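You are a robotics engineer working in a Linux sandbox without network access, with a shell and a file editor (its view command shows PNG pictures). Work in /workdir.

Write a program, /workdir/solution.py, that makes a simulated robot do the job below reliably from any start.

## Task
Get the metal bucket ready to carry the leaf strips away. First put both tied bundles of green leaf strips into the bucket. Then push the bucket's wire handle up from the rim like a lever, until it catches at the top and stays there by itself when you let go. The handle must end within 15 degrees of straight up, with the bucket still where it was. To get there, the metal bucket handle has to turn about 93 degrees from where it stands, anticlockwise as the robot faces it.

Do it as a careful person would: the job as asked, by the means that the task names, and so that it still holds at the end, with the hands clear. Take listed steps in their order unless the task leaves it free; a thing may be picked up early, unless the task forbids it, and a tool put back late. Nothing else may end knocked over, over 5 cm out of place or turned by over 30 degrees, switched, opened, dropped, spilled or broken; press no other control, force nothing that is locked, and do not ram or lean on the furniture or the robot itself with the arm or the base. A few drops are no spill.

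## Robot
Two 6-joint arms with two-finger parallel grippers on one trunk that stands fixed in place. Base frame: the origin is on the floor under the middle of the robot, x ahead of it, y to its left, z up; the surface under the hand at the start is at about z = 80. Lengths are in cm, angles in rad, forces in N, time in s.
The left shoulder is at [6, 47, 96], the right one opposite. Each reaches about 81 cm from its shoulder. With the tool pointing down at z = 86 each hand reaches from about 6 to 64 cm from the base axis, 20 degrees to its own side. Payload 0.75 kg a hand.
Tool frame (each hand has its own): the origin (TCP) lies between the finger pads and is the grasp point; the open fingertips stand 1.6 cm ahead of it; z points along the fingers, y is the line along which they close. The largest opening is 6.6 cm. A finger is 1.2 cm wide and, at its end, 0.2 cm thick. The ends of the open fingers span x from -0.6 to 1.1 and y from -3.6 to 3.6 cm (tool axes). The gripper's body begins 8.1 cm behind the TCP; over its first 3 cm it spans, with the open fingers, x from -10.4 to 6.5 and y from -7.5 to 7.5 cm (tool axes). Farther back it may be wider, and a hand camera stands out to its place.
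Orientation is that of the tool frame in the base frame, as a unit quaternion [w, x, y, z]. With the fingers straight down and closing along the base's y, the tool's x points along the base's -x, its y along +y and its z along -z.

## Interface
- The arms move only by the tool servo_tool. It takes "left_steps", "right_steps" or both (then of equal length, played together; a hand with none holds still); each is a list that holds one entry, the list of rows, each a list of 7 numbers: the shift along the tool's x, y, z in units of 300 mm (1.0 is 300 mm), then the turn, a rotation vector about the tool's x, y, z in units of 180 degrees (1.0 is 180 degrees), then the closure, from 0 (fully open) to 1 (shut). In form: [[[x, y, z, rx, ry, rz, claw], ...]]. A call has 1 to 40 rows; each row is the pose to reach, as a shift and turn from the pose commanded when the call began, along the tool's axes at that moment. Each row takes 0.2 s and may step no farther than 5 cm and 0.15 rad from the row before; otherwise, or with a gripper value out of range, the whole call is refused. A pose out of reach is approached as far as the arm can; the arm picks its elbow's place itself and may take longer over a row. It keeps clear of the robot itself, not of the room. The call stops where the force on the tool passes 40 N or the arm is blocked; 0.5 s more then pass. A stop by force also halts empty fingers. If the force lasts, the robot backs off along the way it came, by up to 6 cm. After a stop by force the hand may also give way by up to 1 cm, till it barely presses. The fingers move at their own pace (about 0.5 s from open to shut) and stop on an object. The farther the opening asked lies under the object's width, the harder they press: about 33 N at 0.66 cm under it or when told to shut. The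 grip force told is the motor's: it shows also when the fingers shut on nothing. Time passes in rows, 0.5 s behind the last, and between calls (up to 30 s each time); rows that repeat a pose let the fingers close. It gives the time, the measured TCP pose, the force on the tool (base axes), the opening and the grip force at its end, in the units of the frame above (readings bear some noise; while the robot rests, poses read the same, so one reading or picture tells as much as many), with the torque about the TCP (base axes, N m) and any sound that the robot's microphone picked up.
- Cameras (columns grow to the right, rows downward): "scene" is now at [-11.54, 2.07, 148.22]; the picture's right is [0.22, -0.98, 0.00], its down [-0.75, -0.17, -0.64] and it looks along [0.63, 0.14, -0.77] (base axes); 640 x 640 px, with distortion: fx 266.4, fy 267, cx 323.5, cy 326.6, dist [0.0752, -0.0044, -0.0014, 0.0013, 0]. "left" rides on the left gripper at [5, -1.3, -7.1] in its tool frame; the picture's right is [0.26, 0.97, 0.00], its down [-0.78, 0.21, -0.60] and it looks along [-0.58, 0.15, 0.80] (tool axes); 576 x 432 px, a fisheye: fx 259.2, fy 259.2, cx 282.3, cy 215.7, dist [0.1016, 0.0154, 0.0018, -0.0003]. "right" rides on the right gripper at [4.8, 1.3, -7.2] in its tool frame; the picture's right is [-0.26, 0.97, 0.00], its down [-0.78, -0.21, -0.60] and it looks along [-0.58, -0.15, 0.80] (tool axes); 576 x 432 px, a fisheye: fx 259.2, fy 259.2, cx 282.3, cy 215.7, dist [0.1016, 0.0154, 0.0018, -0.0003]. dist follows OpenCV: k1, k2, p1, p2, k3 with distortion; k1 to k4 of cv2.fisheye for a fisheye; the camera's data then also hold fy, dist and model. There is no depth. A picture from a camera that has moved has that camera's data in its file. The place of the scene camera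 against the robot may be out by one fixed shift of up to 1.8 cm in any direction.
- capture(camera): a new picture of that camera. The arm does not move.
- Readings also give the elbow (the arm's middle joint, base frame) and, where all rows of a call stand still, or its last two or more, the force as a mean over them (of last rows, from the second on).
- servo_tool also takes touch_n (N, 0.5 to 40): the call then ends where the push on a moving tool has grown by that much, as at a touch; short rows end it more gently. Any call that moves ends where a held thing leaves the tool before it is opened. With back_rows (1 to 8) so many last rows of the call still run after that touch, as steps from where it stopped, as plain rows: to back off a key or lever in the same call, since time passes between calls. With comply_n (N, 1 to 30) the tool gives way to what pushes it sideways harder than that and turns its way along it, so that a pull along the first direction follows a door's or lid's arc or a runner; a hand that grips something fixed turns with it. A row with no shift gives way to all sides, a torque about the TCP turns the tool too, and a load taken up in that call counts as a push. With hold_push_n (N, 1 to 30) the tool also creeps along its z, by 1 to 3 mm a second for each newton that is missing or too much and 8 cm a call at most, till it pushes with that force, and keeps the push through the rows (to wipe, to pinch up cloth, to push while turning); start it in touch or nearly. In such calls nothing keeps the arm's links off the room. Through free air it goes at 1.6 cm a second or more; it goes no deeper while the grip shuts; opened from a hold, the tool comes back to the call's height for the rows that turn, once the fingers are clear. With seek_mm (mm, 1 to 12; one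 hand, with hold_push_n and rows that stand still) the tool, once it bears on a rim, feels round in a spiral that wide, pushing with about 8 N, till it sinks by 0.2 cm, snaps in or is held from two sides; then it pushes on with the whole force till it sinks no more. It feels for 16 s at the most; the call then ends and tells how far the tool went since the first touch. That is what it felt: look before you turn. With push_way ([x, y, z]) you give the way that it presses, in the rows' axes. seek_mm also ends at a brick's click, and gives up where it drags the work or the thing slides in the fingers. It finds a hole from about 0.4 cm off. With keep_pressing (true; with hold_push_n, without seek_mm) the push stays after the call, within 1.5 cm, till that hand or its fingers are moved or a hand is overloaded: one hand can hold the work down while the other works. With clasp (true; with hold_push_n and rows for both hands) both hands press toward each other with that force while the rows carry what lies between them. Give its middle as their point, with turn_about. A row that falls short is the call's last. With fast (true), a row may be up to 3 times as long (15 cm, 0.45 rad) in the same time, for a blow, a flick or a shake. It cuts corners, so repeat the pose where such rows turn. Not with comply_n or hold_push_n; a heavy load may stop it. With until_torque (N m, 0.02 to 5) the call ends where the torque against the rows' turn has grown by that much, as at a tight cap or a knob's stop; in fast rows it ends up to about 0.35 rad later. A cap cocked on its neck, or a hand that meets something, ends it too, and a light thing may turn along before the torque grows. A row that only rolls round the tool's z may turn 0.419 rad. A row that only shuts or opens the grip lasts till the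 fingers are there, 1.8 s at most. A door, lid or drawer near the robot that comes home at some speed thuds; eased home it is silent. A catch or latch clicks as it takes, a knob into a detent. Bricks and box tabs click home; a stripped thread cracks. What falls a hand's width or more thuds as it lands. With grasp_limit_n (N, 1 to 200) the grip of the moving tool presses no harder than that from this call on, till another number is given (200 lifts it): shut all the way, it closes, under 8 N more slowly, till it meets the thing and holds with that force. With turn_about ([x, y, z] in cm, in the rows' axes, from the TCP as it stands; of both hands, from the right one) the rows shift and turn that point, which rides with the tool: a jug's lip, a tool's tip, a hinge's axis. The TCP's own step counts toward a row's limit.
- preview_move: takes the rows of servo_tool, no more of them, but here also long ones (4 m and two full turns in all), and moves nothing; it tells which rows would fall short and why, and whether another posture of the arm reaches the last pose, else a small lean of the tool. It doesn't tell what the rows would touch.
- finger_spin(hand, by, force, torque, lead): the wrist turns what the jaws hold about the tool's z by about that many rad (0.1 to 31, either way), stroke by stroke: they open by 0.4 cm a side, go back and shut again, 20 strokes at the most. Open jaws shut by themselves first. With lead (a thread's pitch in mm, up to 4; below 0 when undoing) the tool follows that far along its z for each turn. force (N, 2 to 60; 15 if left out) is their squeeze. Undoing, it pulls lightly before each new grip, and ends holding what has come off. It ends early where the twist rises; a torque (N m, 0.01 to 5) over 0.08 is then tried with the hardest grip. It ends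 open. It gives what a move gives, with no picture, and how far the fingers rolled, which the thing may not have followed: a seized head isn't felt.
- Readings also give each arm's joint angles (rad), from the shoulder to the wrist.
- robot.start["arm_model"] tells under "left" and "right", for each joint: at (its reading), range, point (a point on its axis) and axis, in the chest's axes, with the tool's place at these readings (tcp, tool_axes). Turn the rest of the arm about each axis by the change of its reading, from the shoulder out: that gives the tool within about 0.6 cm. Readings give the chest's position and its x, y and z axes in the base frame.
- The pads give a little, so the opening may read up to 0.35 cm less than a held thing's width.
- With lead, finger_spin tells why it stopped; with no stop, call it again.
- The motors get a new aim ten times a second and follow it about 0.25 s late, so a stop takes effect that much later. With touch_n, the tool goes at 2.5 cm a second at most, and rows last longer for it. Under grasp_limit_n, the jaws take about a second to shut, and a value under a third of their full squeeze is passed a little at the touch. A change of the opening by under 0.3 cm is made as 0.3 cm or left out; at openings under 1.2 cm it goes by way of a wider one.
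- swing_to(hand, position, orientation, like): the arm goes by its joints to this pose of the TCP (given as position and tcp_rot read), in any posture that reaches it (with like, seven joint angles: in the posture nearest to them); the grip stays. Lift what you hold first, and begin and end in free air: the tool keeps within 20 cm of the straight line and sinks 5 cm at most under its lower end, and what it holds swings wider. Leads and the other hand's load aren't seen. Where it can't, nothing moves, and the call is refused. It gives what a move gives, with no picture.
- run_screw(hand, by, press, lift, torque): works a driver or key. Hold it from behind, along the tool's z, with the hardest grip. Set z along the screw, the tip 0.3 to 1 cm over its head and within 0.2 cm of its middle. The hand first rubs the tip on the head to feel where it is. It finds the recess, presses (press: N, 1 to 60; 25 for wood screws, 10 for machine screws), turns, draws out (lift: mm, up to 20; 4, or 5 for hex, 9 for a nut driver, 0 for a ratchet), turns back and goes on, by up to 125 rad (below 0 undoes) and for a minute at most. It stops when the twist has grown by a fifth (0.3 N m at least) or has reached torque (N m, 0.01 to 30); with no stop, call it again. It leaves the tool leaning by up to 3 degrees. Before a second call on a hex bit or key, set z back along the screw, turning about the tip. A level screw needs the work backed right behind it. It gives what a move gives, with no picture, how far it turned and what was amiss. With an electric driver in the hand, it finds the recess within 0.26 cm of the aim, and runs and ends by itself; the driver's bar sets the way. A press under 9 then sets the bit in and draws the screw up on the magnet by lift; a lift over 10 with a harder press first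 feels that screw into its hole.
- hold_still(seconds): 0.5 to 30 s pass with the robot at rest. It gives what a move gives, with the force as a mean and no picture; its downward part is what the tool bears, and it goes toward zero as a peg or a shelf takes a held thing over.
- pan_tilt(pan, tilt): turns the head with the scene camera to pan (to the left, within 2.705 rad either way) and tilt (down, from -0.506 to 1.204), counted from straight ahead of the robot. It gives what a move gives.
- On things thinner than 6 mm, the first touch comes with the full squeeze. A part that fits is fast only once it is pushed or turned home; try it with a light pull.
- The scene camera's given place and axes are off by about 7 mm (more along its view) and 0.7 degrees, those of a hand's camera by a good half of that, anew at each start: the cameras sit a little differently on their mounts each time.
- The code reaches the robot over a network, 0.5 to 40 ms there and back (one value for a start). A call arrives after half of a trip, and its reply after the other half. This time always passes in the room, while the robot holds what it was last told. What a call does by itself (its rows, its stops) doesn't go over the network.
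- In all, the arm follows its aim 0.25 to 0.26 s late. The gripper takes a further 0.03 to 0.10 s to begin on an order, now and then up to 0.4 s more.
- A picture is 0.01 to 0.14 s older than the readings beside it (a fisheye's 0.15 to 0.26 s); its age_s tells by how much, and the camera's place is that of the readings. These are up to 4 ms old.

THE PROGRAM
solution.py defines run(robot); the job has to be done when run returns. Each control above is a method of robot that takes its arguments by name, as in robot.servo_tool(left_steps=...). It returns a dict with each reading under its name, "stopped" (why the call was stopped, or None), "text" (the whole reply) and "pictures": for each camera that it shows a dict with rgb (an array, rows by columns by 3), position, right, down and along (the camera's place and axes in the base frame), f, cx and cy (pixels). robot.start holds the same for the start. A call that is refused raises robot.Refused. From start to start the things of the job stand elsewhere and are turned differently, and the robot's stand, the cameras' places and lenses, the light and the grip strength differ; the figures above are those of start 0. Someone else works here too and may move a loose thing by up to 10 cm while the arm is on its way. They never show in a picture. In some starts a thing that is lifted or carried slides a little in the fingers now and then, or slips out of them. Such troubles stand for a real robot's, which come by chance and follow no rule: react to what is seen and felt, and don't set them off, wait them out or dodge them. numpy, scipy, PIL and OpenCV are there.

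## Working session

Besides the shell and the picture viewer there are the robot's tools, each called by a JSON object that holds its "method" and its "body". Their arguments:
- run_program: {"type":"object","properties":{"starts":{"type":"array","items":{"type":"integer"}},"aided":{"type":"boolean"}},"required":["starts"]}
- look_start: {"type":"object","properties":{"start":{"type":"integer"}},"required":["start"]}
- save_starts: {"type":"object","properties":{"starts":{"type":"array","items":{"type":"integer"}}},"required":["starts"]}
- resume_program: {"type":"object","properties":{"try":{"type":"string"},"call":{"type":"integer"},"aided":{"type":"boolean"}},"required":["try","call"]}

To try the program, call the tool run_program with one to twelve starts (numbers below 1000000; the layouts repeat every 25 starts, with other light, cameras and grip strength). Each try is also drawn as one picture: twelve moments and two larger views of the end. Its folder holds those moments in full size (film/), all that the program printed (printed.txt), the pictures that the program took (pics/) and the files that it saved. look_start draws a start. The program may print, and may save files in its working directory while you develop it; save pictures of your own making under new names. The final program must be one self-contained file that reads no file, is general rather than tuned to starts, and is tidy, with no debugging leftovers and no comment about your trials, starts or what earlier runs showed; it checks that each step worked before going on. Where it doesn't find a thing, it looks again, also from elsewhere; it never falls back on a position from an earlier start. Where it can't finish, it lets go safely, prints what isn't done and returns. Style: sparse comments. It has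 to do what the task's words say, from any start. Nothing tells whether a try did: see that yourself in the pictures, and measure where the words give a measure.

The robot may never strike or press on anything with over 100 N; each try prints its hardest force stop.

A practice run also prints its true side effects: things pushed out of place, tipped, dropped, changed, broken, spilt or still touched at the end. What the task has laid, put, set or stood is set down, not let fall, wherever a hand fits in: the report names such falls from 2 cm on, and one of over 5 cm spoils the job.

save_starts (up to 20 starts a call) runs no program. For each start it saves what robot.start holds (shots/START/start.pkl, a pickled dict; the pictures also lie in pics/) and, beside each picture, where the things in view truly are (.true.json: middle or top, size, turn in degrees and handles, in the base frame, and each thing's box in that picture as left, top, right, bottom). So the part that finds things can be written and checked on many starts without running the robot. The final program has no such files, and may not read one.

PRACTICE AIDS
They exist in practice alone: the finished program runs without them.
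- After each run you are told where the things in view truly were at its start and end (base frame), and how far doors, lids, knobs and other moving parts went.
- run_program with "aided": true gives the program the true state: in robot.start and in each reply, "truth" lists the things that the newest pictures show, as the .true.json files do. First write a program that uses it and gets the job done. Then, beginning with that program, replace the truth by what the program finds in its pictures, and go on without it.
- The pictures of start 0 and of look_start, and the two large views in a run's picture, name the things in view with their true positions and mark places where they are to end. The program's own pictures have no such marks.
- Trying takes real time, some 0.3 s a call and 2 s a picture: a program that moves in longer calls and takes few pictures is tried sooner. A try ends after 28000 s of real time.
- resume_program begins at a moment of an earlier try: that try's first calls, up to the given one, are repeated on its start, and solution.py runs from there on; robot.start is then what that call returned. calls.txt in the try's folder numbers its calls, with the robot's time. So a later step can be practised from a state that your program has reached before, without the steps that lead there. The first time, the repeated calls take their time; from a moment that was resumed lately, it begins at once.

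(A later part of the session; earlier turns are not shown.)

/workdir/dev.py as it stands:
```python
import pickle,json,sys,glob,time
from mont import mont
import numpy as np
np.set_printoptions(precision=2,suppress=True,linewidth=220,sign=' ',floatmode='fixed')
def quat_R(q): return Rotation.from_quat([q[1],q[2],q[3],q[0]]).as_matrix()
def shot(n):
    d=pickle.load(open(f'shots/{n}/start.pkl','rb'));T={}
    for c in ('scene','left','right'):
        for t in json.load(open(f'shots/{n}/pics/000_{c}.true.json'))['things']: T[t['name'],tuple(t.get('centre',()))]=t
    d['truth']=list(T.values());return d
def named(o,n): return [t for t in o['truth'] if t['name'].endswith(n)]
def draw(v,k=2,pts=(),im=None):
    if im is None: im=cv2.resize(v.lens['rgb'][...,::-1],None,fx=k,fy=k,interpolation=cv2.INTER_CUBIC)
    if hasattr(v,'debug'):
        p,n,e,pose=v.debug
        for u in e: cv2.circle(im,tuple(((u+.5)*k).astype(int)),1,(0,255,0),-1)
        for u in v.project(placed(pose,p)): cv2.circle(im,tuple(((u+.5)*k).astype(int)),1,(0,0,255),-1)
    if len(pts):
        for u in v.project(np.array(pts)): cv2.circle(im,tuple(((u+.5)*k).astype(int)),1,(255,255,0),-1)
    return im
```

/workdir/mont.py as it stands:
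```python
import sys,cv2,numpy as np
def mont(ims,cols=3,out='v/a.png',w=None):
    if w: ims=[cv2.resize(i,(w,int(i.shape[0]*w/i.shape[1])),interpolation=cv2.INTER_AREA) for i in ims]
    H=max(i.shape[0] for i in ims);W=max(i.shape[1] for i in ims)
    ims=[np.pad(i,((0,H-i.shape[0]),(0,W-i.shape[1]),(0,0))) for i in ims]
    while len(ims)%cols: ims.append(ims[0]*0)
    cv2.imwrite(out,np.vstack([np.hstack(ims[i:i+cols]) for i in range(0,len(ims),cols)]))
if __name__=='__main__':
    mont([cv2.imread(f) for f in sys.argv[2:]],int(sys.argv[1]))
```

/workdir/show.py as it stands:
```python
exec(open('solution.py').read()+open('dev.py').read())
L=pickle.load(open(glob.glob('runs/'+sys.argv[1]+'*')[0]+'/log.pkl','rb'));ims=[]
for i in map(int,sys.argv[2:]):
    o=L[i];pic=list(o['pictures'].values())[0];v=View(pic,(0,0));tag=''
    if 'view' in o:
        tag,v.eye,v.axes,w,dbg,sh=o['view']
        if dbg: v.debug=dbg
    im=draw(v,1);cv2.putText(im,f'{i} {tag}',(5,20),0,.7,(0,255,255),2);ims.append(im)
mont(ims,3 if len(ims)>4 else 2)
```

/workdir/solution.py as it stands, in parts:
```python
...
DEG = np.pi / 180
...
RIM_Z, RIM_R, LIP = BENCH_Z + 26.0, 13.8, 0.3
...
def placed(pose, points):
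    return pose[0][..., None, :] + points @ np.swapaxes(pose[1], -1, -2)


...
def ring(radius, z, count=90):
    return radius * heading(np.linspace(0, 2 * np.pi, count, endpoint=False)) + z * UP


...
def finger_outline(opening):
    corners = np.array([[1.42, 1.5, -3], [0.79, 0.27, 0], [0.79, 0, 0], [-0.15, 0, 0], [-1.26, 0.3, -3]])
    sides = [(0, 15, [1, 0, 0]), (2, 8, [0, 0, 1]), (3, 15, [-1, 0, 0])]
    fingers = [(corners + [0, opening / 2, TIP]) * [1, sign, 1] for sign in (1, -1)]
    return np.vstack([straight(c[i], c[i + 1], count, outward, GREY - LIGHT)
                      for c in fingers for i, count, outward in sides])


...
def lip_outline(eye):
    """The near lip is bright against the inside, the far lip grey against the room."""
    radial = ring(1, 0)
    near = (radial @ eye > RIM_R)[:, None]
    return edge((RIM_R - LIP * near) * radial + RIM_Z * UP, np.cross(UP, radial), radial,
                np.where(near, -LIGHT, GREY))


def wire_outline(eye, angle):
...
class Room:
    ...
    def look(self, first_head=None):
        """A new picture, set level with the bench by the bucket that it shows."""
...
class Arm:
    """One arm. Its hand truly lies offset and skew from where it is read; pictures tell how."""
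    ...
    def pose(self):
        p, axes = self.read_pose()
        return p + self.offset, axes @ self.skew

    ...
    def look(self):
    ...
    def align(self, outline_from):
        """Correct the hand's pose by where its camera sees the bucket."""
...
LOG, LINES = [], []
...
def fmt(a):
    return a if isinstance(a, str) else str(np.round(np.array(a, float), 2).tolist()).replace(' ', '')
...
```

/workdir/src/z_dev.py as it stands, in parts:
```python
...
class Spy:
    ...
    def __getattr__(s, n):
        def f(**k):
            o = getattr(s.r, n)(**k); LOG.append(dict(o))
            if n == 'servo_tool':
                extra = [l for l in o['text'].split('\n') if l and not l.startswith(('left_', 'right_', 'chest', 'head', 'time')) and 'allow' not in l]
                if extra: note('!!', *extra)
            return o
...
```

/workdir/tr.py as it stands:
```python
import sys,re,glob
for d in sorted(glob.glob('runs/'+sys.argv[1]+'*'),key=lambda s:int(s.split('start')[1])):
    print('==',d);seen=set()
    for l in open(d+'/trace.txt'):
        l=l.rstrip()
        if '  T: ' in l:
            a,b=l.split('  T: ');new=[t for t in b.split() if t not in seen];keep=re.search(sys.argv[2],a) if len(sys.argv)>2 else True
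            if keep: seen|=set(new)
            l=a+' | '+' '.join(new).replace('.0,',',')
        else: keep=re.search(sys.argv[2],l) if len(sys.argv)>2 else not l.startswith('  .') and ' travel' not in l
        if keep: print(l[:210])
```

{"method": "run_program", "body": {"starts": [14,17,3], "aided": true}}

```text
start 14: the program ran to its end; ended at 236 s after 137 calls; force stops 0; side effects: none; picture: runs/009_start14/film.png
truly, at the start (base frame, cm): fresh strip bundle middle [38.8, 31.1, 81.3], turned 174.0 degrees; metal bucket middle [41.0, -12.0, 93.0], turned 0.0 degrees; fresh strip bundle middle [42.9, 12.6, 81.3], turned -174.0 degrees; metal bucket handle middle [41.0, -21.3, 103.5], turned to 93.0 degrees (shut 93.0, open -93.0); part of a fresh leaf strip middle [57.2, -42.3, 80.4], turned to -3.8 degrees (shut 0.0, open 45.0)
truly, at the end (base frame, cm): fresh strip bundle middle [44.0, -9.5, 88.4], turned -157.0 degrees; metal bucket middle [40.7, -9.4, 93.0], turned -1.0 degrees; fresh strip bundle middle [39.0, -11.9, 88.4], turned -157.0 degrees; metal bucket handle middle [40.7, -10.8, 113.2], turned to 8.4 degrees (shut 93.0, open -93.0); part of a fresh leaf strip middle [57.2, -42.3, 80.4], turned to -3.8 degrees (shut 0.0, open 45.0)
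truly, parts that move: metal bucket handle turns from 93 (shut) to -93 (open) degrees: 93 at the start, 8.4 to 93 on the way, 8.4 at the end; part of a fresh leaf strip turns from 0 (shut) to 45 (open) degrees: -3.8 at the start, -3.8 to 2.5 on the way, -3.8 at the end; left bench drawer slides from 0 (shut) to 320 (open) mm: 0 at the start, 0 to 0 on the way, 0 at the end; part of a fresh leaf strip turns from 0 (shut) to 45 (open) degrees: 0 at the start, 0 to 0 on the way, 0 at the end; part of a fresh leaf strip turns from 0 (shut) to 45 (open) degrees: 0 at the start, 0 to 0 on the way, 0 at the end; part of a fresh leaf strip turns from 0 (shut) to 45 (open) degrees: 0 at the start, 0 to 0 on the way, 0 at the end; part of a fresh leaf strip turns from 0 (shut) to 45 (open) degrees: 0 at the start, 0 to 0 on the way, 0 at the end; part of a fresh leaf strip turns from 0 (shut) to 45 (open) degrees: 0 at the start, 0 to 0 on the way, 0 at the end
Setback: stopped in row 5 (left hand): the held thing left the tool; the commanded pose is now the measured one
Setback: a pose was out of reach
Done: both bundles are in the bucket and its handle stands upright.

start 17: the program ran to its end; ended at 193 s after 118 calls; force stops 1, the hardest at 50 N; side effects: none; picture: runs/009_start17/film.png
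truly, at the start (base frame, cm): fresh strip bundle middle [43.0, 39.9, 81.3], turned 113.0 degrees; metal bucket middle [36.0, 3.0, 93.0], turned 0.0 degrees; fresh strip bundle middle [38.4, 24.7, 81.3], turned -152.0 degrees; metal bucket handle middle [36.0, -6.3, 103.5], turned to 93.0 degrees (shut 93.0, open -93.0); leaf trimming middle [54.0, -43.5, 80.2], turned 25.0 degrees; cabbage seedling middle [58.8, 42.8, 86.5], turned 0.0 degrees
truly, at the end (base frame, cm): fresh strip bundle middle [38.9, 3.3, 81.7], turned -75.0 degrees; metal bucket middle [36.2, 3.3, 93.0], turned 0.0 degrees; fresh strip bundle middle [33.0, 0.3, 83.0], turned 129.0 degrees; metal bucket handle middle [36.2, 3.5, 113.3], turned to -1.3 degrees (shut 93.0, open -93.0); leaf trimming middle [54.0, -43.5, 80.2], turned 25.0 degrees; cabbage seedling middle [58.8, 42.8, 86.5], turned 0.0 degrees
truly, parts that move: metal bucket handle turns from 93 (shut) to -93 (open) degrees: 93 at the start, -1.3 to 93 on the way, -1.3 at the end; left bench drawer slides from 0 (shut) to 320 (open) mm: 0 at the start, 0 to 0 on the way, 0 at the end; part of a fresh leaf strip turns from 0 (shut) to 45 (open) degrees: 3.8 at the start, 3.8 to 3.8 on the way, 3.8 at the end; part of a fresh leaf strip turns from 0 (shut) to 45 (open) degrees: 3.7 at the start, 3.7 to 3.7 on the way, 3.7 at the end; part of a fresh leaf strip turns from 0 (shut) to 45 (open) degrees: 3.2 at the start, 3.2 to 3.2 on the way, 3.2 at the end; part of a fresh leaf strip turns from 0 (shut) to 45 (open) degrees: -0 at the start, -0 to -0 on the way, -0 at the end; part of a fresh leaf strip turns from 0 (shut) to 45 (open) degrees: -0 at the start, -0 to -0 on the way, -0 at the end; part of a fresh leaf strip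 turns from 0 (shut) to 45 (open) degrees: 0 at the start, 0 to 0 on the way, 0 at the end
Setback: stopped in row 1 (left hand): the force on the tool passed its limit at 50 N (the readings are from after the stop); the commanded pose is now the measured one
Done: both bundles are in the bucket and its handle stands upright.

start 3: the program ran to its end; ended at 378 s after 222 calls; force stops 13, the hardest at 62 N; side effects: none; picture: runs/009_start3/film.png
truly, at the start (base frame, cm): fresh strip bundle middle [34.6, 33.5, 81.3], turned 105.0 degrees; metal bucket middle [36.0, -2.0, 93.0], turned 0.0 degrees; fresh strip bundle middle [46.0, 27.8, 81.3], turned -98.0 degrees; metal bucket handle middle [36.0, -11.3, 103.5], turned to 93.0 degrees (shut 93.0, open -93.0); leaf trimming middle [54.0, -48.5, 80.2], turned 25.0 degrees; part of a fresh leaf strip middle [52.2, -32.3, 80.4], turned to -3.8 degrees (shut 0.0, open 45.0); part of a fresh leaf strip middle [52.1, -30.9, 80.2], turned to -3.8 degrees (shut 0.0, open 45.0)
truly, at the end (base frame, cm): fresh strip bundle middle [38.2, -2.0, 81.7], turned -63.0 degrees; metal bucket middle [36.2, -1.7, 93.0], turned 0.0 degrees; fresh strip bundle middle [33.5, -5.3, 83.2], turned 142.0 degrees; metal bucket handle middle [36.1, -0.8, 113.2], turned to -5.3 degrees (shut 93.0, open -93.0); leaf trimming middle [54.0, -48.5, 80.2], turned 25.0 degrees; part of a fresh leaf strip middle [52.2, -32.3, 80.4], turned to -3.8 degrees (shut 0.0, open 45.0)
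truly, parts that move: metal bucket handle turns from 93 (shut) to -93 (open) degrees: 93 at the start, -5.3 to 93 on the way, -5.3 at the end; part of a fresh leaf strip turns from 0 (shut) to 45 (open) degrees: -3.8 at the start, -3.8 to -3.8 on the way, -3.8 at the end; part of a fresh leaf strip turns from 0 (shut) to 45 (open) degrees: -3.8 at the start, -3.8 to -3.8 on the way, -3.8 at the end; left bench drawer slides from 0 (shut) to 320 (open) mm: 0 at the start, 0 to 0 on the way, 0 at the end; part of a fresh leaf strip turns from 0 (shut) to 45 (open) degrees: 3.8 at the start, 3.8 to 3.8 on the way, 3.8 at the end; part of a fresh leaf strip turns from 0 (shut) to 45 (open) degrees: 3.7 at the start, 3.7 to 3.7 on the way, 3.7 at the end; part of a fresh leaf strip turns from 0 (shut) to 45 (open) degrees: -0 at the start, -0 to -0 on the way, -0 at the end; part of a fresh leaf strip turns from 0 (shut) to 45 (open) degrees: 0 at the start, 0 to 0 on the way, 0 at the end
Setback: stopped in row 3 (left hand): the force on the tool passed its limit at 40 N (the readings are from after the stop); the commanded pose is now the measured one
Setback: stopped in row 3 (left hand): the force on the tool passed its limit at 44 N (the readings are from after the stop); the commanded pose is now the measured one
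Setback: stopped in row 2 (left hand): the force on the tool passed its limit at 40 N (the readings are from after the stop); the commanded pose is now the measured one
Setback: stopped in row 2 (left hand): the force on the tool passed its limit at 40 N (the readings are from after the stop); the commanded pose is now the measured one
Setback: stopped in row 3 (left hand): the force on the tool passed its limit at 40 N (the readings are from after the stop); the commanded pose is now the measured one
Setback: stopped in row 3 (left hand): the force on the tool passed its limit at 40 N (the readings are from after the stop); the commanded pose is now the measured one
Setback: stopped in row 3 (left hand): the force on the tool passed its limit at 40 N (the readings are from after the stop); the commanded pose is now the measured one
Setback: stopped in row 2 (left hand): the force on the tool passed its limit at 45 N (the readings are from after the stop); the commanded pose is now the measured one
Setback: stopped in row 3 (left hand): the force on the tool passed its limit at 43 N (the readings are from after the stop); the commanded pose is now the measured one
Setback: stopped in row 3 (left hand): the force on the tool passed its limit at 40 N (the readings are from after the stop); the commanded pose is now the measured one
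Setback: stopped in row 3 (left hand): the force on the tool passed its limit at 52 N (the readings are from after the stop); the commanded pose is now the measured one
Setback: stopped in row 3 (left hand): the force on the tool passed its limit at 40 N (the readings are from after the stop); the commanded pose is now the measured one
Setback: stopped in row 1 (left hand): the force on the tool passed its limit at 62 N (the readings are from after the stop); the commanded pose is now the measured one
Done: both bundles are in the bucket and its handle stands upright.
```

```bash
cd /workdir && python tr.py 009_start3 'grasp|PRINT|!!|set down|way in|bundles|align' | cut -c1-170 | head -24; grep -n -B4 -A3 '!!' runs/009_start3/trace.txt | cut -c1-200 | head -24
```

```text
== runs/009_start3
1 bundles [34.0,35.0,-75.0] [45.5,29.0,82.5]
3 left align [-0.42,1.02,0.38] [-1.55,-0.5,0.09] 0.82 | b[34.6,33.5,81.3,105,0,80.0] K[36,-2,93,0,0,80.0] b[46,27.8,81.3,-98,0,80.0] H93.0
3 grasp 0.12 [34.0,35.0] 105.0 6.0 30.0 0.0
12 way in 3.84 [3.5,27.5]
40 bundles [45.5,29.0,82.5]
40 grasp 4.14 [45.5,29.0] 82.5 6.0 25.0 -20.0
46 !! stops so far: 1, the hardest at 40 N stopped in row 3 (left hand): the force on the tool passed its limit at 40 N (the readings are from after the stop); the comman
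47 !! stops so far: 1, the hardest at 40 N
47 PRINT Setback: stopped in row 3 (left hand): the force on the tool passed its limit at 40 N (the readings are from after the stop); the commanded pose is now the measu
48 !! stops so far: 1, the hardest at 40 N
49 bundles [45.5,29.0,82.5]
49 grasp 2.2 [45.5,29.0] 82.5 6.0 30.0 -20.0
50 !! stops so far: 1, the hardest at 40 N
52 !! stops so far: 1, the hardest at 40 N
54 !! stops so far: 1, the hardest at 40 N
55 !! stops so far: 1, the hardest at 40 N
56 !! stops so far: 2, the hardest at 44 N stopped in row 3 (left hand): the force on the tool passed its limit at 44 N (the readings are from after the stop); the comman
57 !! stops so far: 2, the hardest at 44 N
57 PRINT Setback: stopped in row 3 (left hand): the force on the tool passed its limit at 44 N (the readings are from after the stop); the commanded pose is now the measu
58 !! stops so far: 2, the hardest at 44 N
59 bundles [45.5,29.0,82.5]
59 grasp 1.74 [45.5,29.0] 82.5 6.0 35.0 -15.0
60 !! stops so far: 2, the hardest at 44 N
53-42 measure [45.47,28.75] [80.17,-0.09,0.03] [0.02,0.01] 1.0  T: b[37.8,-2.6,81.7,-64.0,0.0,80.4] K[36.0,-2.0,93.0,0.0,0.0,80.0] b[46.0,27.8,81.3,-98.0,0.0,80.0] H93.0
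54-  . 43 t71.3 l goal [46.2,34.7,85.6] err [0.14,-0.04,0.26] q [-0.0,-0.2,-0.3,0.3,0.3,-0.1] lead [-0.9,0.2] F [2.7,0.5,7.3]
55-44 measure [45.33,28.71] [79.75,0.02,0.1] [0.02,0.01] 0.98  T: b[37.8,-2.6,81.7,-64.0,0.0,80.4] K[36.0,-2.0,93.0,0.0,0.0,80.0] b[46.0,27.8,81.3,-98.0,0.0,80.0] H93.0
56-  . 45 t73.1 l goal [46.1,34.7,82.1] err [0.08,0.01,1.04] q [0.1,-1.6,0.1,0.5,0.6,-1.1] lead [-0.9,0.4] F [-11.2,6.6,25.1]
57:46 !! stops so far: 1, the hardest at 40 N stopped in row 3 (left hand): the force on the tool passed its limit at 40 N (the readings are from after the stop); the commanded pose is now the measure
58:47 !! stops so far: 1, the hardest at 40 N
59-  . 47 t76.0 l goal [46.5,34.6,89.1] err [0.25,0.01,-0.07] q [-0.0,0.3,-0.2,-0.1,-0.5,0.2] lead [-0.9,1.2] F [-0.8,-1.1,-11.0]
60-47 PRINT Setback: stopped in row 3 (left hand): the force on the tool passed its limit at 40 N (the readings are from after the stop); the commanded pose is now the measured one
61-47 left travel 1.0 lack 0.0 gap 3.35
62:48 !! stops so far: 1, the hardest at 40 N
63-  . 48 t80.1 l goal [29.6,48.0,116.2] err [-0.32,-0.26,0.36] q [-0.6,-0.9,0.1,0.0,-0.0,0.5] lead [-1.1,1.2] F [2.3,-1.5,-8.5]
64-49 scene [35.89,-0.71,0.09] [0.78,0.93]
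65-49 bundles [45.5,29.0,82.5]
66-49 grasp 2.2 [45.5,29.0] 82.5 6.0 30.0 -20.0
67-49 left travel 1.0 lack 0.0 gap 3.97
68:50 !! stops so far: 1, the hardest at 40 N
69-  . 50 t85.4 l goal [46.0,35.0,89.1] err [0.1,-0.02,-0.24] q [-0.1,0.3,0.0,-0.1,-0.6,-0.6] lead [-0.4,1.2] F [2.9,1.2,5.5]
70-51 measure [45.42,28.71] [79.91,-0.12,0.02] [0.03,0.01] 0.97  T: b[37.8,-2.6,81.7,-64.0,0.0,80.4] K[36.0,-2.0,93.0,0.0,0.0,80.0] b[46.0,27.8,81.3,-98.0,0.0,80.0] H93.0
71:52 !! stops so far: 1, the hardest at 40 N
72-  . 52 t87.3 l goal [46.2,34.7,85.6] err [0.47,-0.0,0.25] q [-0.0,0.0,-0.7,0.1,-0.2,0.1] lead [-0.4,0.9] F [-13.1,1.1,4.5]
73-53 measure [45.44,28.7] [79.53,-0.04,0.14] [0.04,0.02] 1.0  T: b[37.8,-2.6,81.7,-64.0,0.0,80.4] K[36.0,-2.0,93.0,0.0,0.0,80.0] b[46.0,27.8,81.3,-98.0,0.0,80.0] H93.0
74:54 !! stops so far: 1, the hardest at 40 N
75-  . 54 t89.2 l goal [46.2,34.7,82.1] err [0.4,0.08,1.07] q [0.4,-1.2,-0.2,-0.2,0.7,-0.5] lead [-0.4,0.9] F [-9.1,5.6,25.4]
76:55 !! stops so far: 1, the hardest at 40 N
```

```bash
cd /workdir && grep -B7 -A4 '!! stopped' runs/009_start17/trace.txt | cut -c1-200 | head -24
```

```text
(no output)
```

```bash
cd /workdir && sed -i "s/and 'allow' not in l\]/and 'allow' not in l and 'stops so far' not in l]/" src/z_dev.py; python tr.py 009_start17 'grasp|PRINT|set down|way in|bundles|hold |scene|stopped' | cut -c1-170 | tail -32; grep -v 'stops so far: 1, the hardest at 50 N$' runs/009_start17/trace.txt | grep -B5 -A1 '!!' | cut -c1-160
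```

```text
14 hold [6.03,1.34,31.18] [6.0,1.26,29.94] 3.27 | b[40.8,34.8,109.3,74,48,104.2]
16 hold [6.0,1.26,29.94] [6.0,1.38,30.53] 3.27 | b[40.5,21.5,118.2,25,67,110.3]
18 hold [6.0,1.38,30.53] [5.92,1.47,30.46] 3.27 | b[39.5,1.8,118.7,-101,79,110.4]
19 scene [36.31,3.83,0.08] [0.71,0.9]
21 hold [5.92,1.47,30.46] [6.02,1.5,30.12] 3.24 | b[39.2,2.5,107.9,-83,70,99.7]
23 hold [6.02,1.5,30.12] [6.05,1.51,30.11] 3.24 | b[38.8,3.1,100.4,-78,66,92.3]
25 hold [6.05,1.51,30.11] [6.04,1.43,30.62] 3.24 | b[38.9,3.3,92.3,-73,59,84.5]
39 scene [36.32,3.83,0.1] [0.68,0.96]
39 bundles [38.5,25.5,30.0]
39 grasp 3.0 [38.5,25.5] 30.0 0.0 15.0 -10.0
49 !! stops so far: 1, the hardest at 50 N stopped in row 1 (left hand): the force on the tool passed its limit at 50 N (the readings are from after the stop); the comman
50 PRINT Setback: stopped in row 1 (left hand): the force on the tool passed its limit at 50 N (the readings are from after the stop); the commanded pose is now the measu
51 hold [0.59,1.13,15.0] [-0.21,1.74,12.73] 3.4 | b[38.1,24.7,88.3,-153,4,86.7]
51 way in 1.45 [-0.5,10.0]
51 set down 1.4 [35.32,35.83,60.0]
59 scene [36.3,3.82,0.11] [0.68,0.96]
59 bundles [35.5,35.0,52.5]
59 grasp 0.35 [35.5,35.0] 52.5 6.0 30.0 -5.0
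68 hold [5.97,0.84,30.0] [6.06,0.91,34.97] 3.29 | b[35,34.6,88.1,-127,3,86.6]
68 way in 4.06 [3.5,27.5]
70 hold [6.06,0.91,34.97] [5.98,0.95,32.25] 3.29 | b[38.3,2.8,81.7,-75,0,80.4] b[35.6,25.8,114.8,-161,49,108.4]
72 hold [5.98,0.95,32.25] [6.07,0.91,34.94] 3.24 | b[35.8,11.9,120.9,-176,70,113.0]
74 hold [6.07,0.91,34.94] [6.01,0.88,35.39] 3.24 | b[37.5,-0.4,118.5,144,81,110.3]
75 scene [36.32,3.83,0.07] [0.63,0.9]
77 hold [6.01,0.88,35.39] [6.22,0.98,36.5] 3.24 | b[36.7,0.2,108.9,132,72,100.8]
79 hold [6.22,0.98,36.5] [6.25,0.92,36.9] 3.24 | b[36.3,0.8,100.8,132,67,92.8]
81 hold [6.25,0.92,36.9] [6.29,0.98,36.54] 3.24 | b[36.4,0.8,92.1,132,64,84.2]
95 scene [36.3,3.83,0.12] [0.68,0.96]
95 bundles
101 scene [36.29,3.83,0.12] [0.68,0.96]
118 scene [36.48,4.07,0.09] [0.67,0.93]
118 PRINT Done: both bundles are in the bucket and its handle stands upright.
  . 44 t70.8 l goal [38.0,25.8,82.1] err [0.2,0.17,0.31] q [0.3,-0.4,-0.2,0.3,0.4,-0.6] lead [-1.3,0.2] F [3.5,-0.2,13.5]
  . 45 t72.0 l goal [38.0,25.8,82.1] err [0.21,0.19,0.32] q [0.4,-0.4,-0.0,-0.0,0.2,-0.2] lead [-1.3,0.5] F [6.8,1.9,21.6]
  . 46 t73.1 l goal [38.0,25.8,82.1] err [0.21,0.19,0.31] q [0.4,-0.5,0.1,-0.2,0.0,-0.1] lead [-1.3,0.8] F [5.8,4.6,24.6]
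  . 47 t74.2 l goal [38.0,25.8,82.1] err [0.17,0.13,0.3] q [0.0,-0.4,-0.2,0.8,0.2,-0.3] lead [-1.3,1.2] F [-18.0,16.3,22.7]
48 measure [37.87,25.39] [32.65,-0.16,0.39] [-0.1,0.0] 0.92  T: K[36.0,3.0,93.0,0.0,0.0,80.0] b[38.4,24.7,81.3,-152.0,0.0,80.0] H93.0
49 !! stops so far: 1, the hardest at 50 N stopped in row 1 (left hand): the force on the tool passed its limit at 50 N (the readings are from after the stop); 
  . 50 t77.3 l goal [38.2,25.8,89.1] err [-0.22,0.04,-0.05] q [0.0,-0.1,0.3,-0.2,0.2,-0.1] lead [-1.3,1.6] F [-1.7,0.8,-8.2]
```

```bash
cd /workdir && python tr.py 009_start14 'grasp|PRINT|set down|way in|bundles|hold |scene|!!|touch|tip|top|handle|align|inside' | cut -c1-170
```

```text
== runs/009_start14
1 scene [41.79,-12.77,0.45] [0.81,0.9]
1 bundles [39.5,30.0,0.0] [43.0,11.5,7.5]
3 left align [0.83,-0.39,-0.71] [3.49,-1.06,0.25] 0.8 | b[38.8,31.1,81.3,174,0,80.0] K[41,-12,93,0,0,80.0] b[42.9,12.6,81.3,-174,0,80.0] H93.0
3 grasp 2.46 [39.5,30.0] 180.0 6.6 25.0 0.0
12 hold [6.41,0.94,25.0] [6.26,1.86,26.46] 3.23 | b[38.6,31,88.2,175,1,86.8]
12 way in 1.21 [0.5,32.5]
13 !! stopped in row 5 (left hand): the held thing left the tool; the commanded pose is now the measured one
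13 PRINT Setback: stopped in row 5 (left hand): the held thing left the tool; the commanded pose is now the measured one
15 scene [41.82,-12.78,0.42] [0.81,0.9]
15 bundles [35.5,28.0,7.5] [43.0,11.5,7.5]
15 grasp 2.5 [35.5,28.0] 7.5 0.0 15.0 0.0
24 hold [-0.02,1.0,15.0] [-1.32,0.97,8.71] 3.19 | b[35.1,28.9,88.1,-174,1,86.7]
24 way in 0.24 [1.0,30.0]
24 set down 1.4 [43.82,39.22,20.0]
32 scene [41.8,-12.77,0.45] [0.81,0.9]
32 bundles [43.5,38.5,22.5] [43.0,11.5,7.5]
32 grasp 0.67 [43.5,38.5] 202.5 6.6 35.0 0.0
41 hold [6.54,0.8,35.0] [6.72,2.1,44.84] 3.18 | b[43.3,39.5,87.5,-159,11,84.7]
41 way in 1.38 [1.0,35.0]
43 hold [6.72,2.1,44.84] [6.77,2.08,46.73] 3.18 | b[43.4,19.9,108,-150,51,103.1]
45 hold [6.77,2.08,46.73] [6.88,2.16,47.79] 3.18 | b[43.2,4.2,118.5,-165,85,111.9]
47 hold [6.88,2.16,47.79] [6.81,2.31,47.87] 3.18 | b[42.6,-13.7,118.7,133,117,110.8]
48 scene [41.85,-12.8,0.38] [0.81,0.9]
50 hold [6.81,2.31,47.87] [6.83,2.16,47.92] 3.18 | b[42.8,-12.3,108.9,151,102,100.7]
52 hold [6.83,2.16,47.92] [6.82,2.14,47.29] 3.18 | b[44.3,-14.6,100.8,165,97,92.6]
54 hold [6.82,2.14,47.29] [6.86,2.1,48.2] 3.18 | b[44.4,-14.7,94.1,-158,91,85.9]
56 !! left hand out of reach, approached as far as the arm can: row 1 (row 1: the arm is stretched; short by 0.4 cm and 0.017 rad)
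57 PRINT Setback: a pose was out of reach
58 hold [6.86,2.1,48.2] [6.87,2.13,48.38] 3.18 | b[42.7,-13.5,117.5,134,116,109.6]
58 way in 1.36 [1.5,37.5]
60 hold [6.87,2.13,48.38] [6.88,2.07,48.74] 3.18 | b[41.8,-11.3,116.9,138,110,108.8]
61 scene [41.84,-12.8,0.39] [0.76,0.86]
63 hold [6.88,2.07,48.74] [6.82,2.16,46.6] 3.18 | b[42.2,-11.1,109.3,157,99,101.0]
65 hold [6.82,2.16,46.6] [6.78,2.17,46.88] 3.18 | b[44.3,-14.9,101.2,161,98,92.9]
67 hold [6.78,2.17,46.88] [6.87,2.09,47.75] 3.18 | b[44.3,-14.4,92.6,-147,90,84.4]
76 touch [0.02,-0.15,-0.34] | b[43.8,-13.4,88.6,-104,82,80.4]
80 scene [41.85,-12.8,0.4] [0.75,0.9]
80 bundles [43.0,11.5,7.5]
80 grasp 0.9 [43.0,11.5] 187.5 6.6 35.0 0.0
89 hold [6.73,0.99,35.0] [6.75,1.81,39.24] 3.18 | b[44.4,-12,88.4,26,90,80.4] b[42.8,13,87.2,-173,5,85.7]
89 way in 1.35 [1.5,37.5]
91 hold [6.75,1.81,39.24] [6.75,1.89,41.37] 3.18 | b[39.7,8.3,114.2,-162,52,109.4]
93 hold [6.75,1.89,41.37] [7.31,1.96,45.22] 3.18 | b[39.5,-6.8,130,175,94,124.7]
95 hold [7.31,1.96,45.22] [7.32,1.92,44.58] 3.18 | b[40.5,-14.4,118,102,110,109.9]
96 scene [41.83,-12.78,0.39] [0.7,0.86]
98 hold [7.32,1.92,44.58] [7.33,1.93,44.56] 3.18 | b[40.2,-13.6,108.3,70,96,100.0]
100 hold [7.33,1.93,44.56] [7.39,1.92,45.29] 3.18 | b[41.6,-16.5,100.3,55,93,92.0]
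102 hold [7.39,1.92,45.29] [7.41,1.88,45.95] 3.18 | b[41,-15.5,91.8,-18,83,83.5]
108 touch [0.2,-0.37,0.93] | b[44.5,-12,88.1,-15,90,80.1] b[40.8,-15.2,89.5,-26,81,81.2]
112 scene [41.83,-12.77,0.43] [0.73,0.9]
112 bundles
115 inside 0.82 0.58 | b[44.4,-12,88.4,-100,90,80.4] b[39.3,-14.5,88.4,-100,90,80.4]
118 scene [41.85,-12.79,0.41] [0.73,0.9]
118 handle [0.08,65.0,12.0,0.1,0.0]
120 right align [-0.78,-1.13,-0.73] [-1.6,0.1,0.82] 0.61 | 
130 tip | b[43.8,-11.2,88.4,65,90,80.4] K[40.5,-11.1,93,-1,0,80.0] b[38.7,-13.5,88.4,65,90,80.4] H74.3
133 top | b[44,-9.5,88.4,74,90,80.4] K[40.7,-9.4,93,-1,0,80.0] b[39,-11.9,88.4,74,90,80.4] H8.4
137 scene [41.56,-10.23,0.4] [0.71,0.88]
137 handle [0.21,8.5,-1.0]
137 PRINT Done: both bundles are in the bucket and its handle stands upright.
```

```bash
cd /workdir && python show.py 009_start14 120 130 133 137; awk '/right align/{f=1} f' runs/009_start14/trace.txt | grep '^  \.' | cut -c1-150; ls runs/009_start14 runs/009_start14/film
```

```text
  . 121 t208.6 r goal [38.6,-31.4,100.3] err [-0.11,0.04,0.02] q [0.1,-0.3,0.1,-0.3,-0.2,0.3] lead [-1.4,0.2] F [1.9,-1.7,6.2]
  . 122 t210.3 r goal [39.1,-28.3,100.3] err [-0.15,-0.16,-0.27] q [-0.2,-0.1,0.6,-0.0,-0.2,0.3] lead [-1.4,0.5] F [-12.5,-4.1,1.1]
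  . 123 t211.5 r goal [39.1,-28.3,100.3] err [0.13,-0.13,-0.28] q [-0.2,0.4,-0.1,-0.3,-0.1,0.1] lead [-1.4,0.6] F [-12.8,-2.8,-2.4]
  . 124 t212.6 r goal [39.1,-28.3,100.3] err [-0.2,0.02,-0.2] q [0.0,-0.1,0.6,0.3,-0.1,-0.2] lead [-1.4,0.2] F [13.6,-3.1,-7.9]
  . 125 t214.2 r goal [39.1,-28.3,102.3] err [-0.24,0.07,-0.44] q [0.2,0.1,0.2,-0.8,-0.2,0.0] lead [-1.3,0.2] F [0.7,1.4,-9.3]
  . 126 t215.3 r goal [39.1,-28.3,102.3] err [-0.04,0.09,0.25] q [0.1,-0.1,-0.3,-0.1,0.3,0.0] lead [-1.5,0.2] F [-1.3,1.0,-8.1]
  . 127 t216.7 r goal [39.1,-28.3,104.0] err [-0.06,-0.03,0.04] q [-0.1,-0.1,0.2,0.3,0.1,-0.4] lead [-1.3,0.2] F [0.2,2.7,-9.1]
  . 128 t218.2 r goal [39.1,-28.3,106.3] err [0.06,-0.1,-0.05] q [-0.1,-0.1,0.0,-0.2,-0.2,0.3] lead [-1.3,0.2] F [1.6,0.1,-9.4]
  . 129 t219.8 r goal [39.2,-27.8,107.4] err [0.03,-0.12,0.19] q [-0.2,-0.3,-0.1,-0.1,-0.0,0.0] lead [-1.2,0.2] F [-1.3,-4.6,-6.6]
  . 131 t224.8 r goal [39.2,-15.8,116.7] err [-0.34,0.24,-0.01] q [0.4,-0.1,0.2,0.1,0.0,-0.1] lead [-1.0,0.2] F [-10.9,-7.9,-7.4]
  . 132 t226.7 r goal [39.2,-13.8,116.9] err [-0.05,0.1,-0.14] q [0.1,0.1,0.1,0.3,0.0,-0.2] lead [-1.0,0.3] F [-12.6,-8.3,-8.1]
  . 134 t228.6 r goal [38.5,-17.3,117.9] err [0.0,0.24,-0.24] q [0.2,0.5,-0.3,0.0,0.3,-0.1] lead [-1.0,0.2] F [13.0,7.6,7.8]
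  . 135 t230.3 r goal [37.4,-24.1,121.3] err [-0.18,0.02,0.3] q [0.2,-0.4,-0.1,-0.2,-0.1,0.6] lead [-1.4,0.2] F [0.9,2.1,-8.1]
  . 136 t235.5 r goal [29.2,-48.1,115.0] err [0.06,-0.04,0.15] q [-0.3,0.1,-0.3,0.2,0.1,-0.3] lead [-1.1,0.2] F [-0.2,0.6,2.1]
runs/009_start14:
calls.txt
film
film.png
log.pkl
pics
printed.txt
solution.py
trace.txt

runs/009_start14/film:
00_0s.png
01_15s.png
02_33s.png
03_51s.png
04_72s.png
05_84s.png
06_107s.png
07_129s.png
08_155s.png
09_180s.png
10_211s.png
11_236s.png
```

View /workdir/v/a.png

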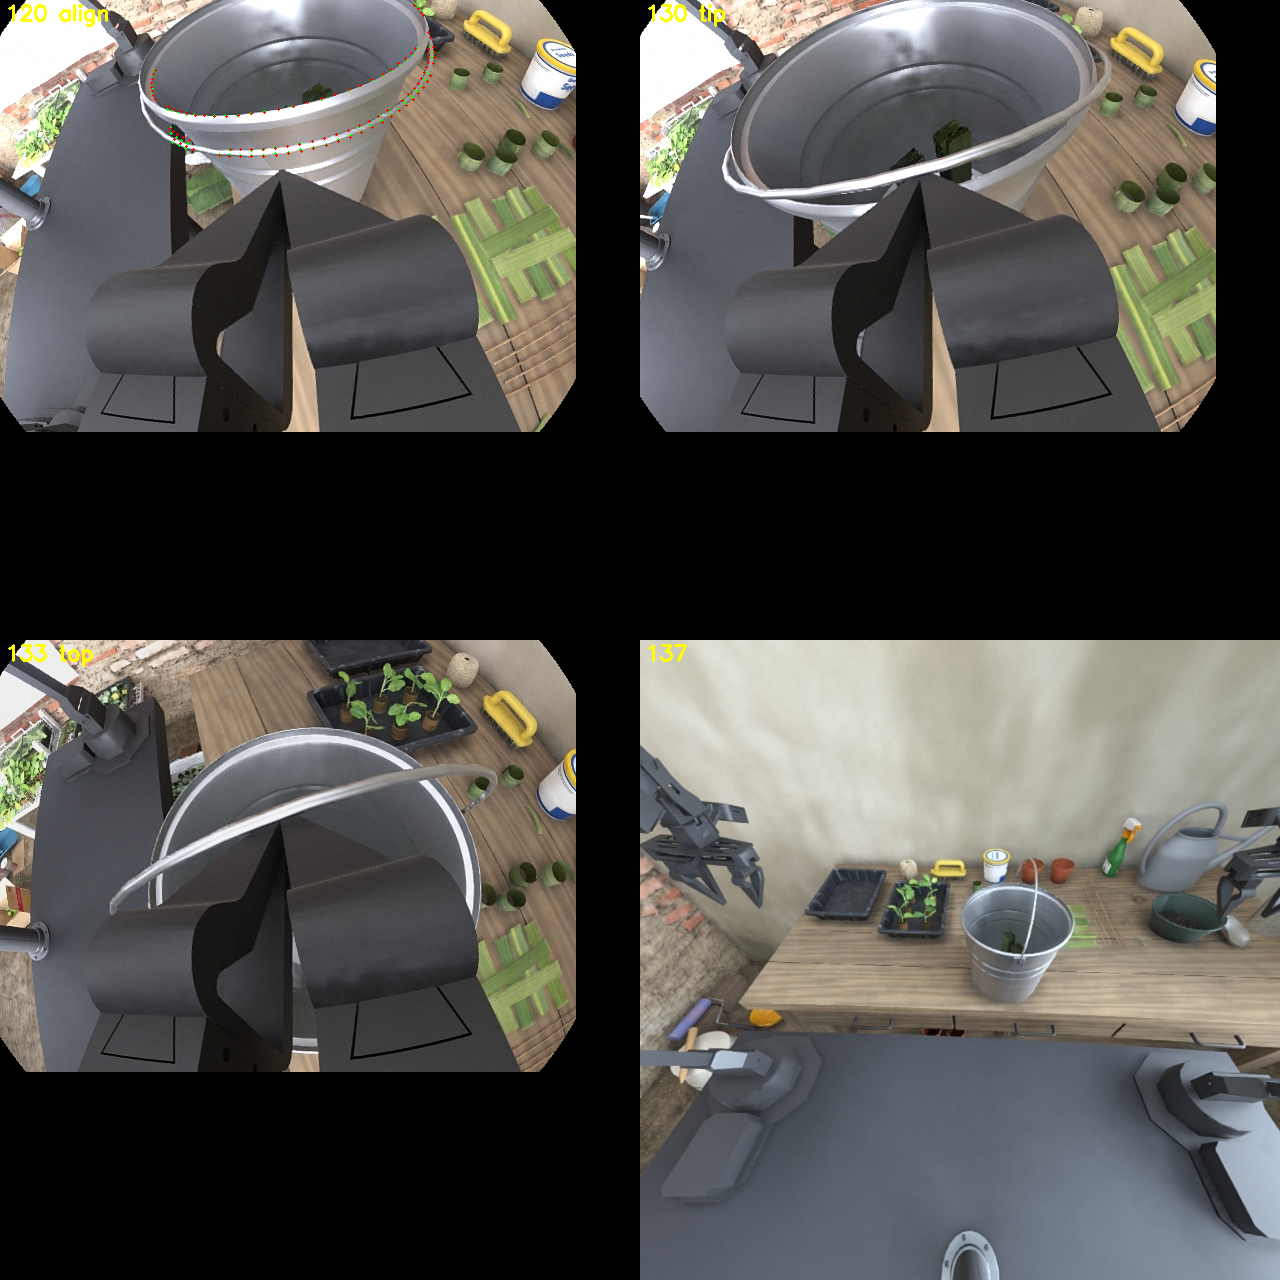

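```bash
cd /workdir && cat > hk.py <<'E'
exec(open('solution.py').read()+open('dev.py').read())
for d in sys.argv[1:]:
    L=pickle.load(open(f'runs/{d}/log.pkl','rb'));last=None;print(d)
    for i,o in enumerate(L):
        if 'truth' in o:
            k=named(o,'bucket');h=named(o,'handle')
            if k and h:
                s=fmt(k[0]['centre'])+' yaw%s tilt%s H%s'%(k[0]['yaw'],k[0]['tilt'],h[0]['now'])
                if s!=last: print(' ',i,s,o.get('right_position'),o.get('right_force'))
                last=s
E
python hk.py 009_start14 009_start17 009_start3 008_start1
```

```text
009_start14
  0 [41.0,-12.0,93.0] yaw0.0 tilt0 H93.0 [30.02, -46.99, 115.74] [-0.2, -0.3, 0.7]
  123 [41.1,-12.0,93.0] yaw1.0 tilt0 H93.0 [40.02, -27.3, 100.76] [-12.8, -2.8, -2.4]
  124 [41.0,-11.8,93.0] yaw0.0 tilt0 H93.0 [39.69, -27.15, 100.84] [13.6, -3.1, -7.9]
  125 [40.6,-11.3,93.2] yaw-2.0 tilt1 H93.0 [39.65, -27.1, 102.6] [0.7, 1.4, -9.3]
  126 [40.4,-11.5,93.0] yaw-1.0 tilt0 H92.7 [39.85, -27.08, 103.29] [-1.3, 1.0, -8.1]
  127 [40.4,-11.5,93.0] yaw-1.0 tilt0 H87.1 [39.83, -27.2, 104.78] [0.2, 2.7, -9.1]
  128 [40.5,-11.1,93.0] yaw-1.0 tilt0 H80.1 [39.95, -27.27, 106.99] [1.6, 0.1, -9.4]
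  129 [40.5,-11.1,93.0] yaw-1.0 tilt0 H74.3 [40.01, -26.79, 108.33] [-1.3, -4.6, -6.6]
  131 [40.7,-9.4,93.0] yaw-1.0 tilt0 H15.4 [39.66, -14.4, 117.39] [-10.9, -7.9, -7.4]
  132 [40.7,-9.4,93.0] yaw-1.0 tilt0 H8.4 [39.95, -12.58, 117.48] [-12.6, -8.3, -8.1]
009_start17
  0 [36.0,3.0,93.0] yaw0.0 tilt0 H93.0 [29.99, -46.99, 115.73] [0.7, 0.0, -0.1]
  107 [36.0,3.1,93.0] yaw0.0 tilt0 H93.0 [33.12, -12.14, 102.24] [-0.9, 0.7, -10.6]
  108 [36.0,3.1,93.0] yaw0.0 tilt0 H88.1 [33.06, -12.19, 103.95] [0.9, -0.1, -10.5]
  109 [36.2,3.2,93.0] yaw0.0 tilt0 H79.6 [33.12, -12.24, 106.31] [0.8, -0.5, -10.3]
  110 [36.2,3.2,93.0] yaw0.0 tilt0 H74.6 [33.29, -11.83, 107.38] [1.5, -1.9, -10.1]
  112 [36.2,3.3,93.0] yaw0.0 tilt0 H7.8 [33.16, 0.45, 116.3] [-11.4, -14.1, -10.6]
  113 [36.2,3.3,93.0] yaw0.0 tilt0 H-1.2 [33.29, 2.38, 116.7] [-11.5, -16.4, -11.8]
  115 [36.2,3.3,93.0] yaw0.0 tilt0 H-1.3 [32.53, -0.91, 117.37] [11.2, 16.4, 7.8]
009_start3
  0 [36.0,-2.0,93.0] yaw0.0 tilt0 H93.0 [30.01, -46.97, 115.81] [-0.5, 0.2, 0.0]
  212 [36.0,-2.0,93.0] yaw0.0 tilt0 H89.6 [33.13, -17.24, 104.15] [0.0, 2.2, -9.9]
  213 [36.1,-1.8,93.0] yaw0.0 tilt0 H79.5 [33.11, -17.12, 106.69] [3.4, -0.8, -8.7]
  214 [36.1,-1.8,93.0] yaw0.0 tilt0 H74.1 [33.14, -16.68, 107.8] [3.0, -1.3, -9.3]
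  215 [36.1,-1.8,93.0] yaw0.0 tilt0 H74.0 None None
  216 [36.2,-1.7,93.0] yaw0.0 tilt0 H5.2 [33.28, -4.58, 116.64] [-9.2, -10.4, -8.2]
  217 [36.2,-1.7,93.0] yaw0.0 tilt0 H-5.3 [33.22, -2.57, 117.08] [-10.0, -12.3, -8.8]
008_start1
  0 [36.0,-2.0,93.0] yaw0.0 tilt0 H93.0 [30.04, -46.99, 115.72] [0.7, -0.8, -0.3]
  116 [36.1,-1.8,93.0] yaw0.0 tilt0 H93.0 [33.43, -17.26, 102.95] [0.4, -1.3, -9.4]
  118 [36.1,-1.8,93.0] yaw0.0 tilt0 H86.5 [33.48, -17.31, 104.73] [-0.9, 1.3, -9.8]
  120 [36.2,-1.6,93.0] yaw0.0 tilt0 H78.2 [33.44, -17.34, 107.04] [-0.6, -2.3, -10.0]
  122 [36.2,-1.6,93.0] yaw0.0 tilt0 H72.6 [33.53, -16.94, 108.31] [0.5, -2.1, -9.6]
  124 [36.2,-1.6,93.0] yaw0.0 tilt0 H4.2 [33.55, -4.44, 117.4] [-9.6, -11.4, -9.5]
  126 [36.2,-1.6,93.0] yaw0.0 tilt0 H-4.9 [33.64, -2.47, 117.61] [-9.0, -11.6, -11.3]
```

```bash
cd /workdir && cat > t11.py <<'E'
exec(open('solution.py').read()+open('dev.py').read())
import types,re
ims=[]
for d in sys.argv[1:]:
    L=pickle.load(open(f'runs/{d}/log.pkl','rb'))
    idx=[i for i,o in enumerate(L) if i and 'right' in o.get('pictures',{})]
    for i in idx:
        o=L[i];rd=next(k for k in L[i::-1] if 'right_position' in k)
        rob=types.SimpleNamespace(start=L[0],capture=lambda camera:o)
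        K=named(o,'bucket')[0];H=named(o,'handle')[0]['now']*DEG
        room=types.SimpleNamespace(centre=np.r_[K['centre'][:2],0])
        if i==idx[0]: a=Arm(rob,room,'right')
        a.robot=rob;a.room=room;a.reading=rd;a.offset=np.zeros(3);a.skew=np.eye(3)
        a.align(lambda eye:np.vstack([lip_outline(eye),wire_outline(eye,H)]));s1=LINES[-1].split('  T:')[0][15:]
        a.offset=np.zeros(3);a.skew=np.eye(3);a.align(lip_outline)
        print(d,i,o['view'][0],s1,'| lip',LINES[-1].split('  T:')[0][15:])
        if i in (idx[0],idx[-1]):
            v=a.look();pts=np.vstack([placed(a.pose(),finger_outline(0)[:,0]),room.centre+ring(RIM_R,RIM_Z),room.centre+wire_outline(v.eye-room.centre,H)[:,0]])
            ims.append(draw(v,1,pts)[:300])
mont(ims[:6],2)
E
python t11.py 009_start14 009_start17 009_start3
```

```text
009_start14 120 align [-1.0,0.27,-0.95] [-3.92,-1.47,1.42] 0.65 | lip [-1.15,-1.2,-0.42] [-0.55,-1.82,1.42] 0.51
009_start14 130 tip [-1.4,0.26,-0.79] [-4.1,-2.35,1.19] 0.54 | lip [-0.54,-0.49,-1.46] [-2.51,-0.38,0.53] 0.35
009_start14 133 top [0.06,0.54,-0.76] [-2.46,-3.09,1.44] 0.68 | lip [0.59,-0.22,-0.69] [-1.09,-1.43,-0.13] 0.71
009_start17 103 align [0.17,-0.29,-0.01] [-0.83,0.55,-0.27] 0.74 | lip [0.16,-0.18,-0.14] [-0.63,0.28,-0.25] 0.72
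009_start17 111 tip [0.02,-0.11,-0.18] [-0.82,0.91,-0.51] 0.61 | lip [0.28,-1.04,-0.86] [1.0,1.19,-0.46] 0.52
009_start17 114 top [-0.41,0.39,0.09] [0.43,-0.09,-2.11] 0.7 | lip [-0.17,0.26,0.09] [0.49,0.39,0.06] 0.81
009_start3 208 align [-0.0,-0.3,-0.37] [-2.69,-2.93,-0.12] 0.76 | lip [0.01,-0.23,-0.45] [-2.51,-2.98,-0.07] 0.71
009_start3 215 tip [-0.02,-0.14,-0.54] [-2.91,-2.6,0.59] 0.61 | lip [0.58,-1.23,-1.23] [-1.08,-0.15,-0.78] 0.45
009_start3 218 top [-0.11,0.49,0.51] [0.73,-2.97,-0.73] 0.78 | lip [0.58,0.49,0.59] [0.75,-1.33,0.06] 0.8
```

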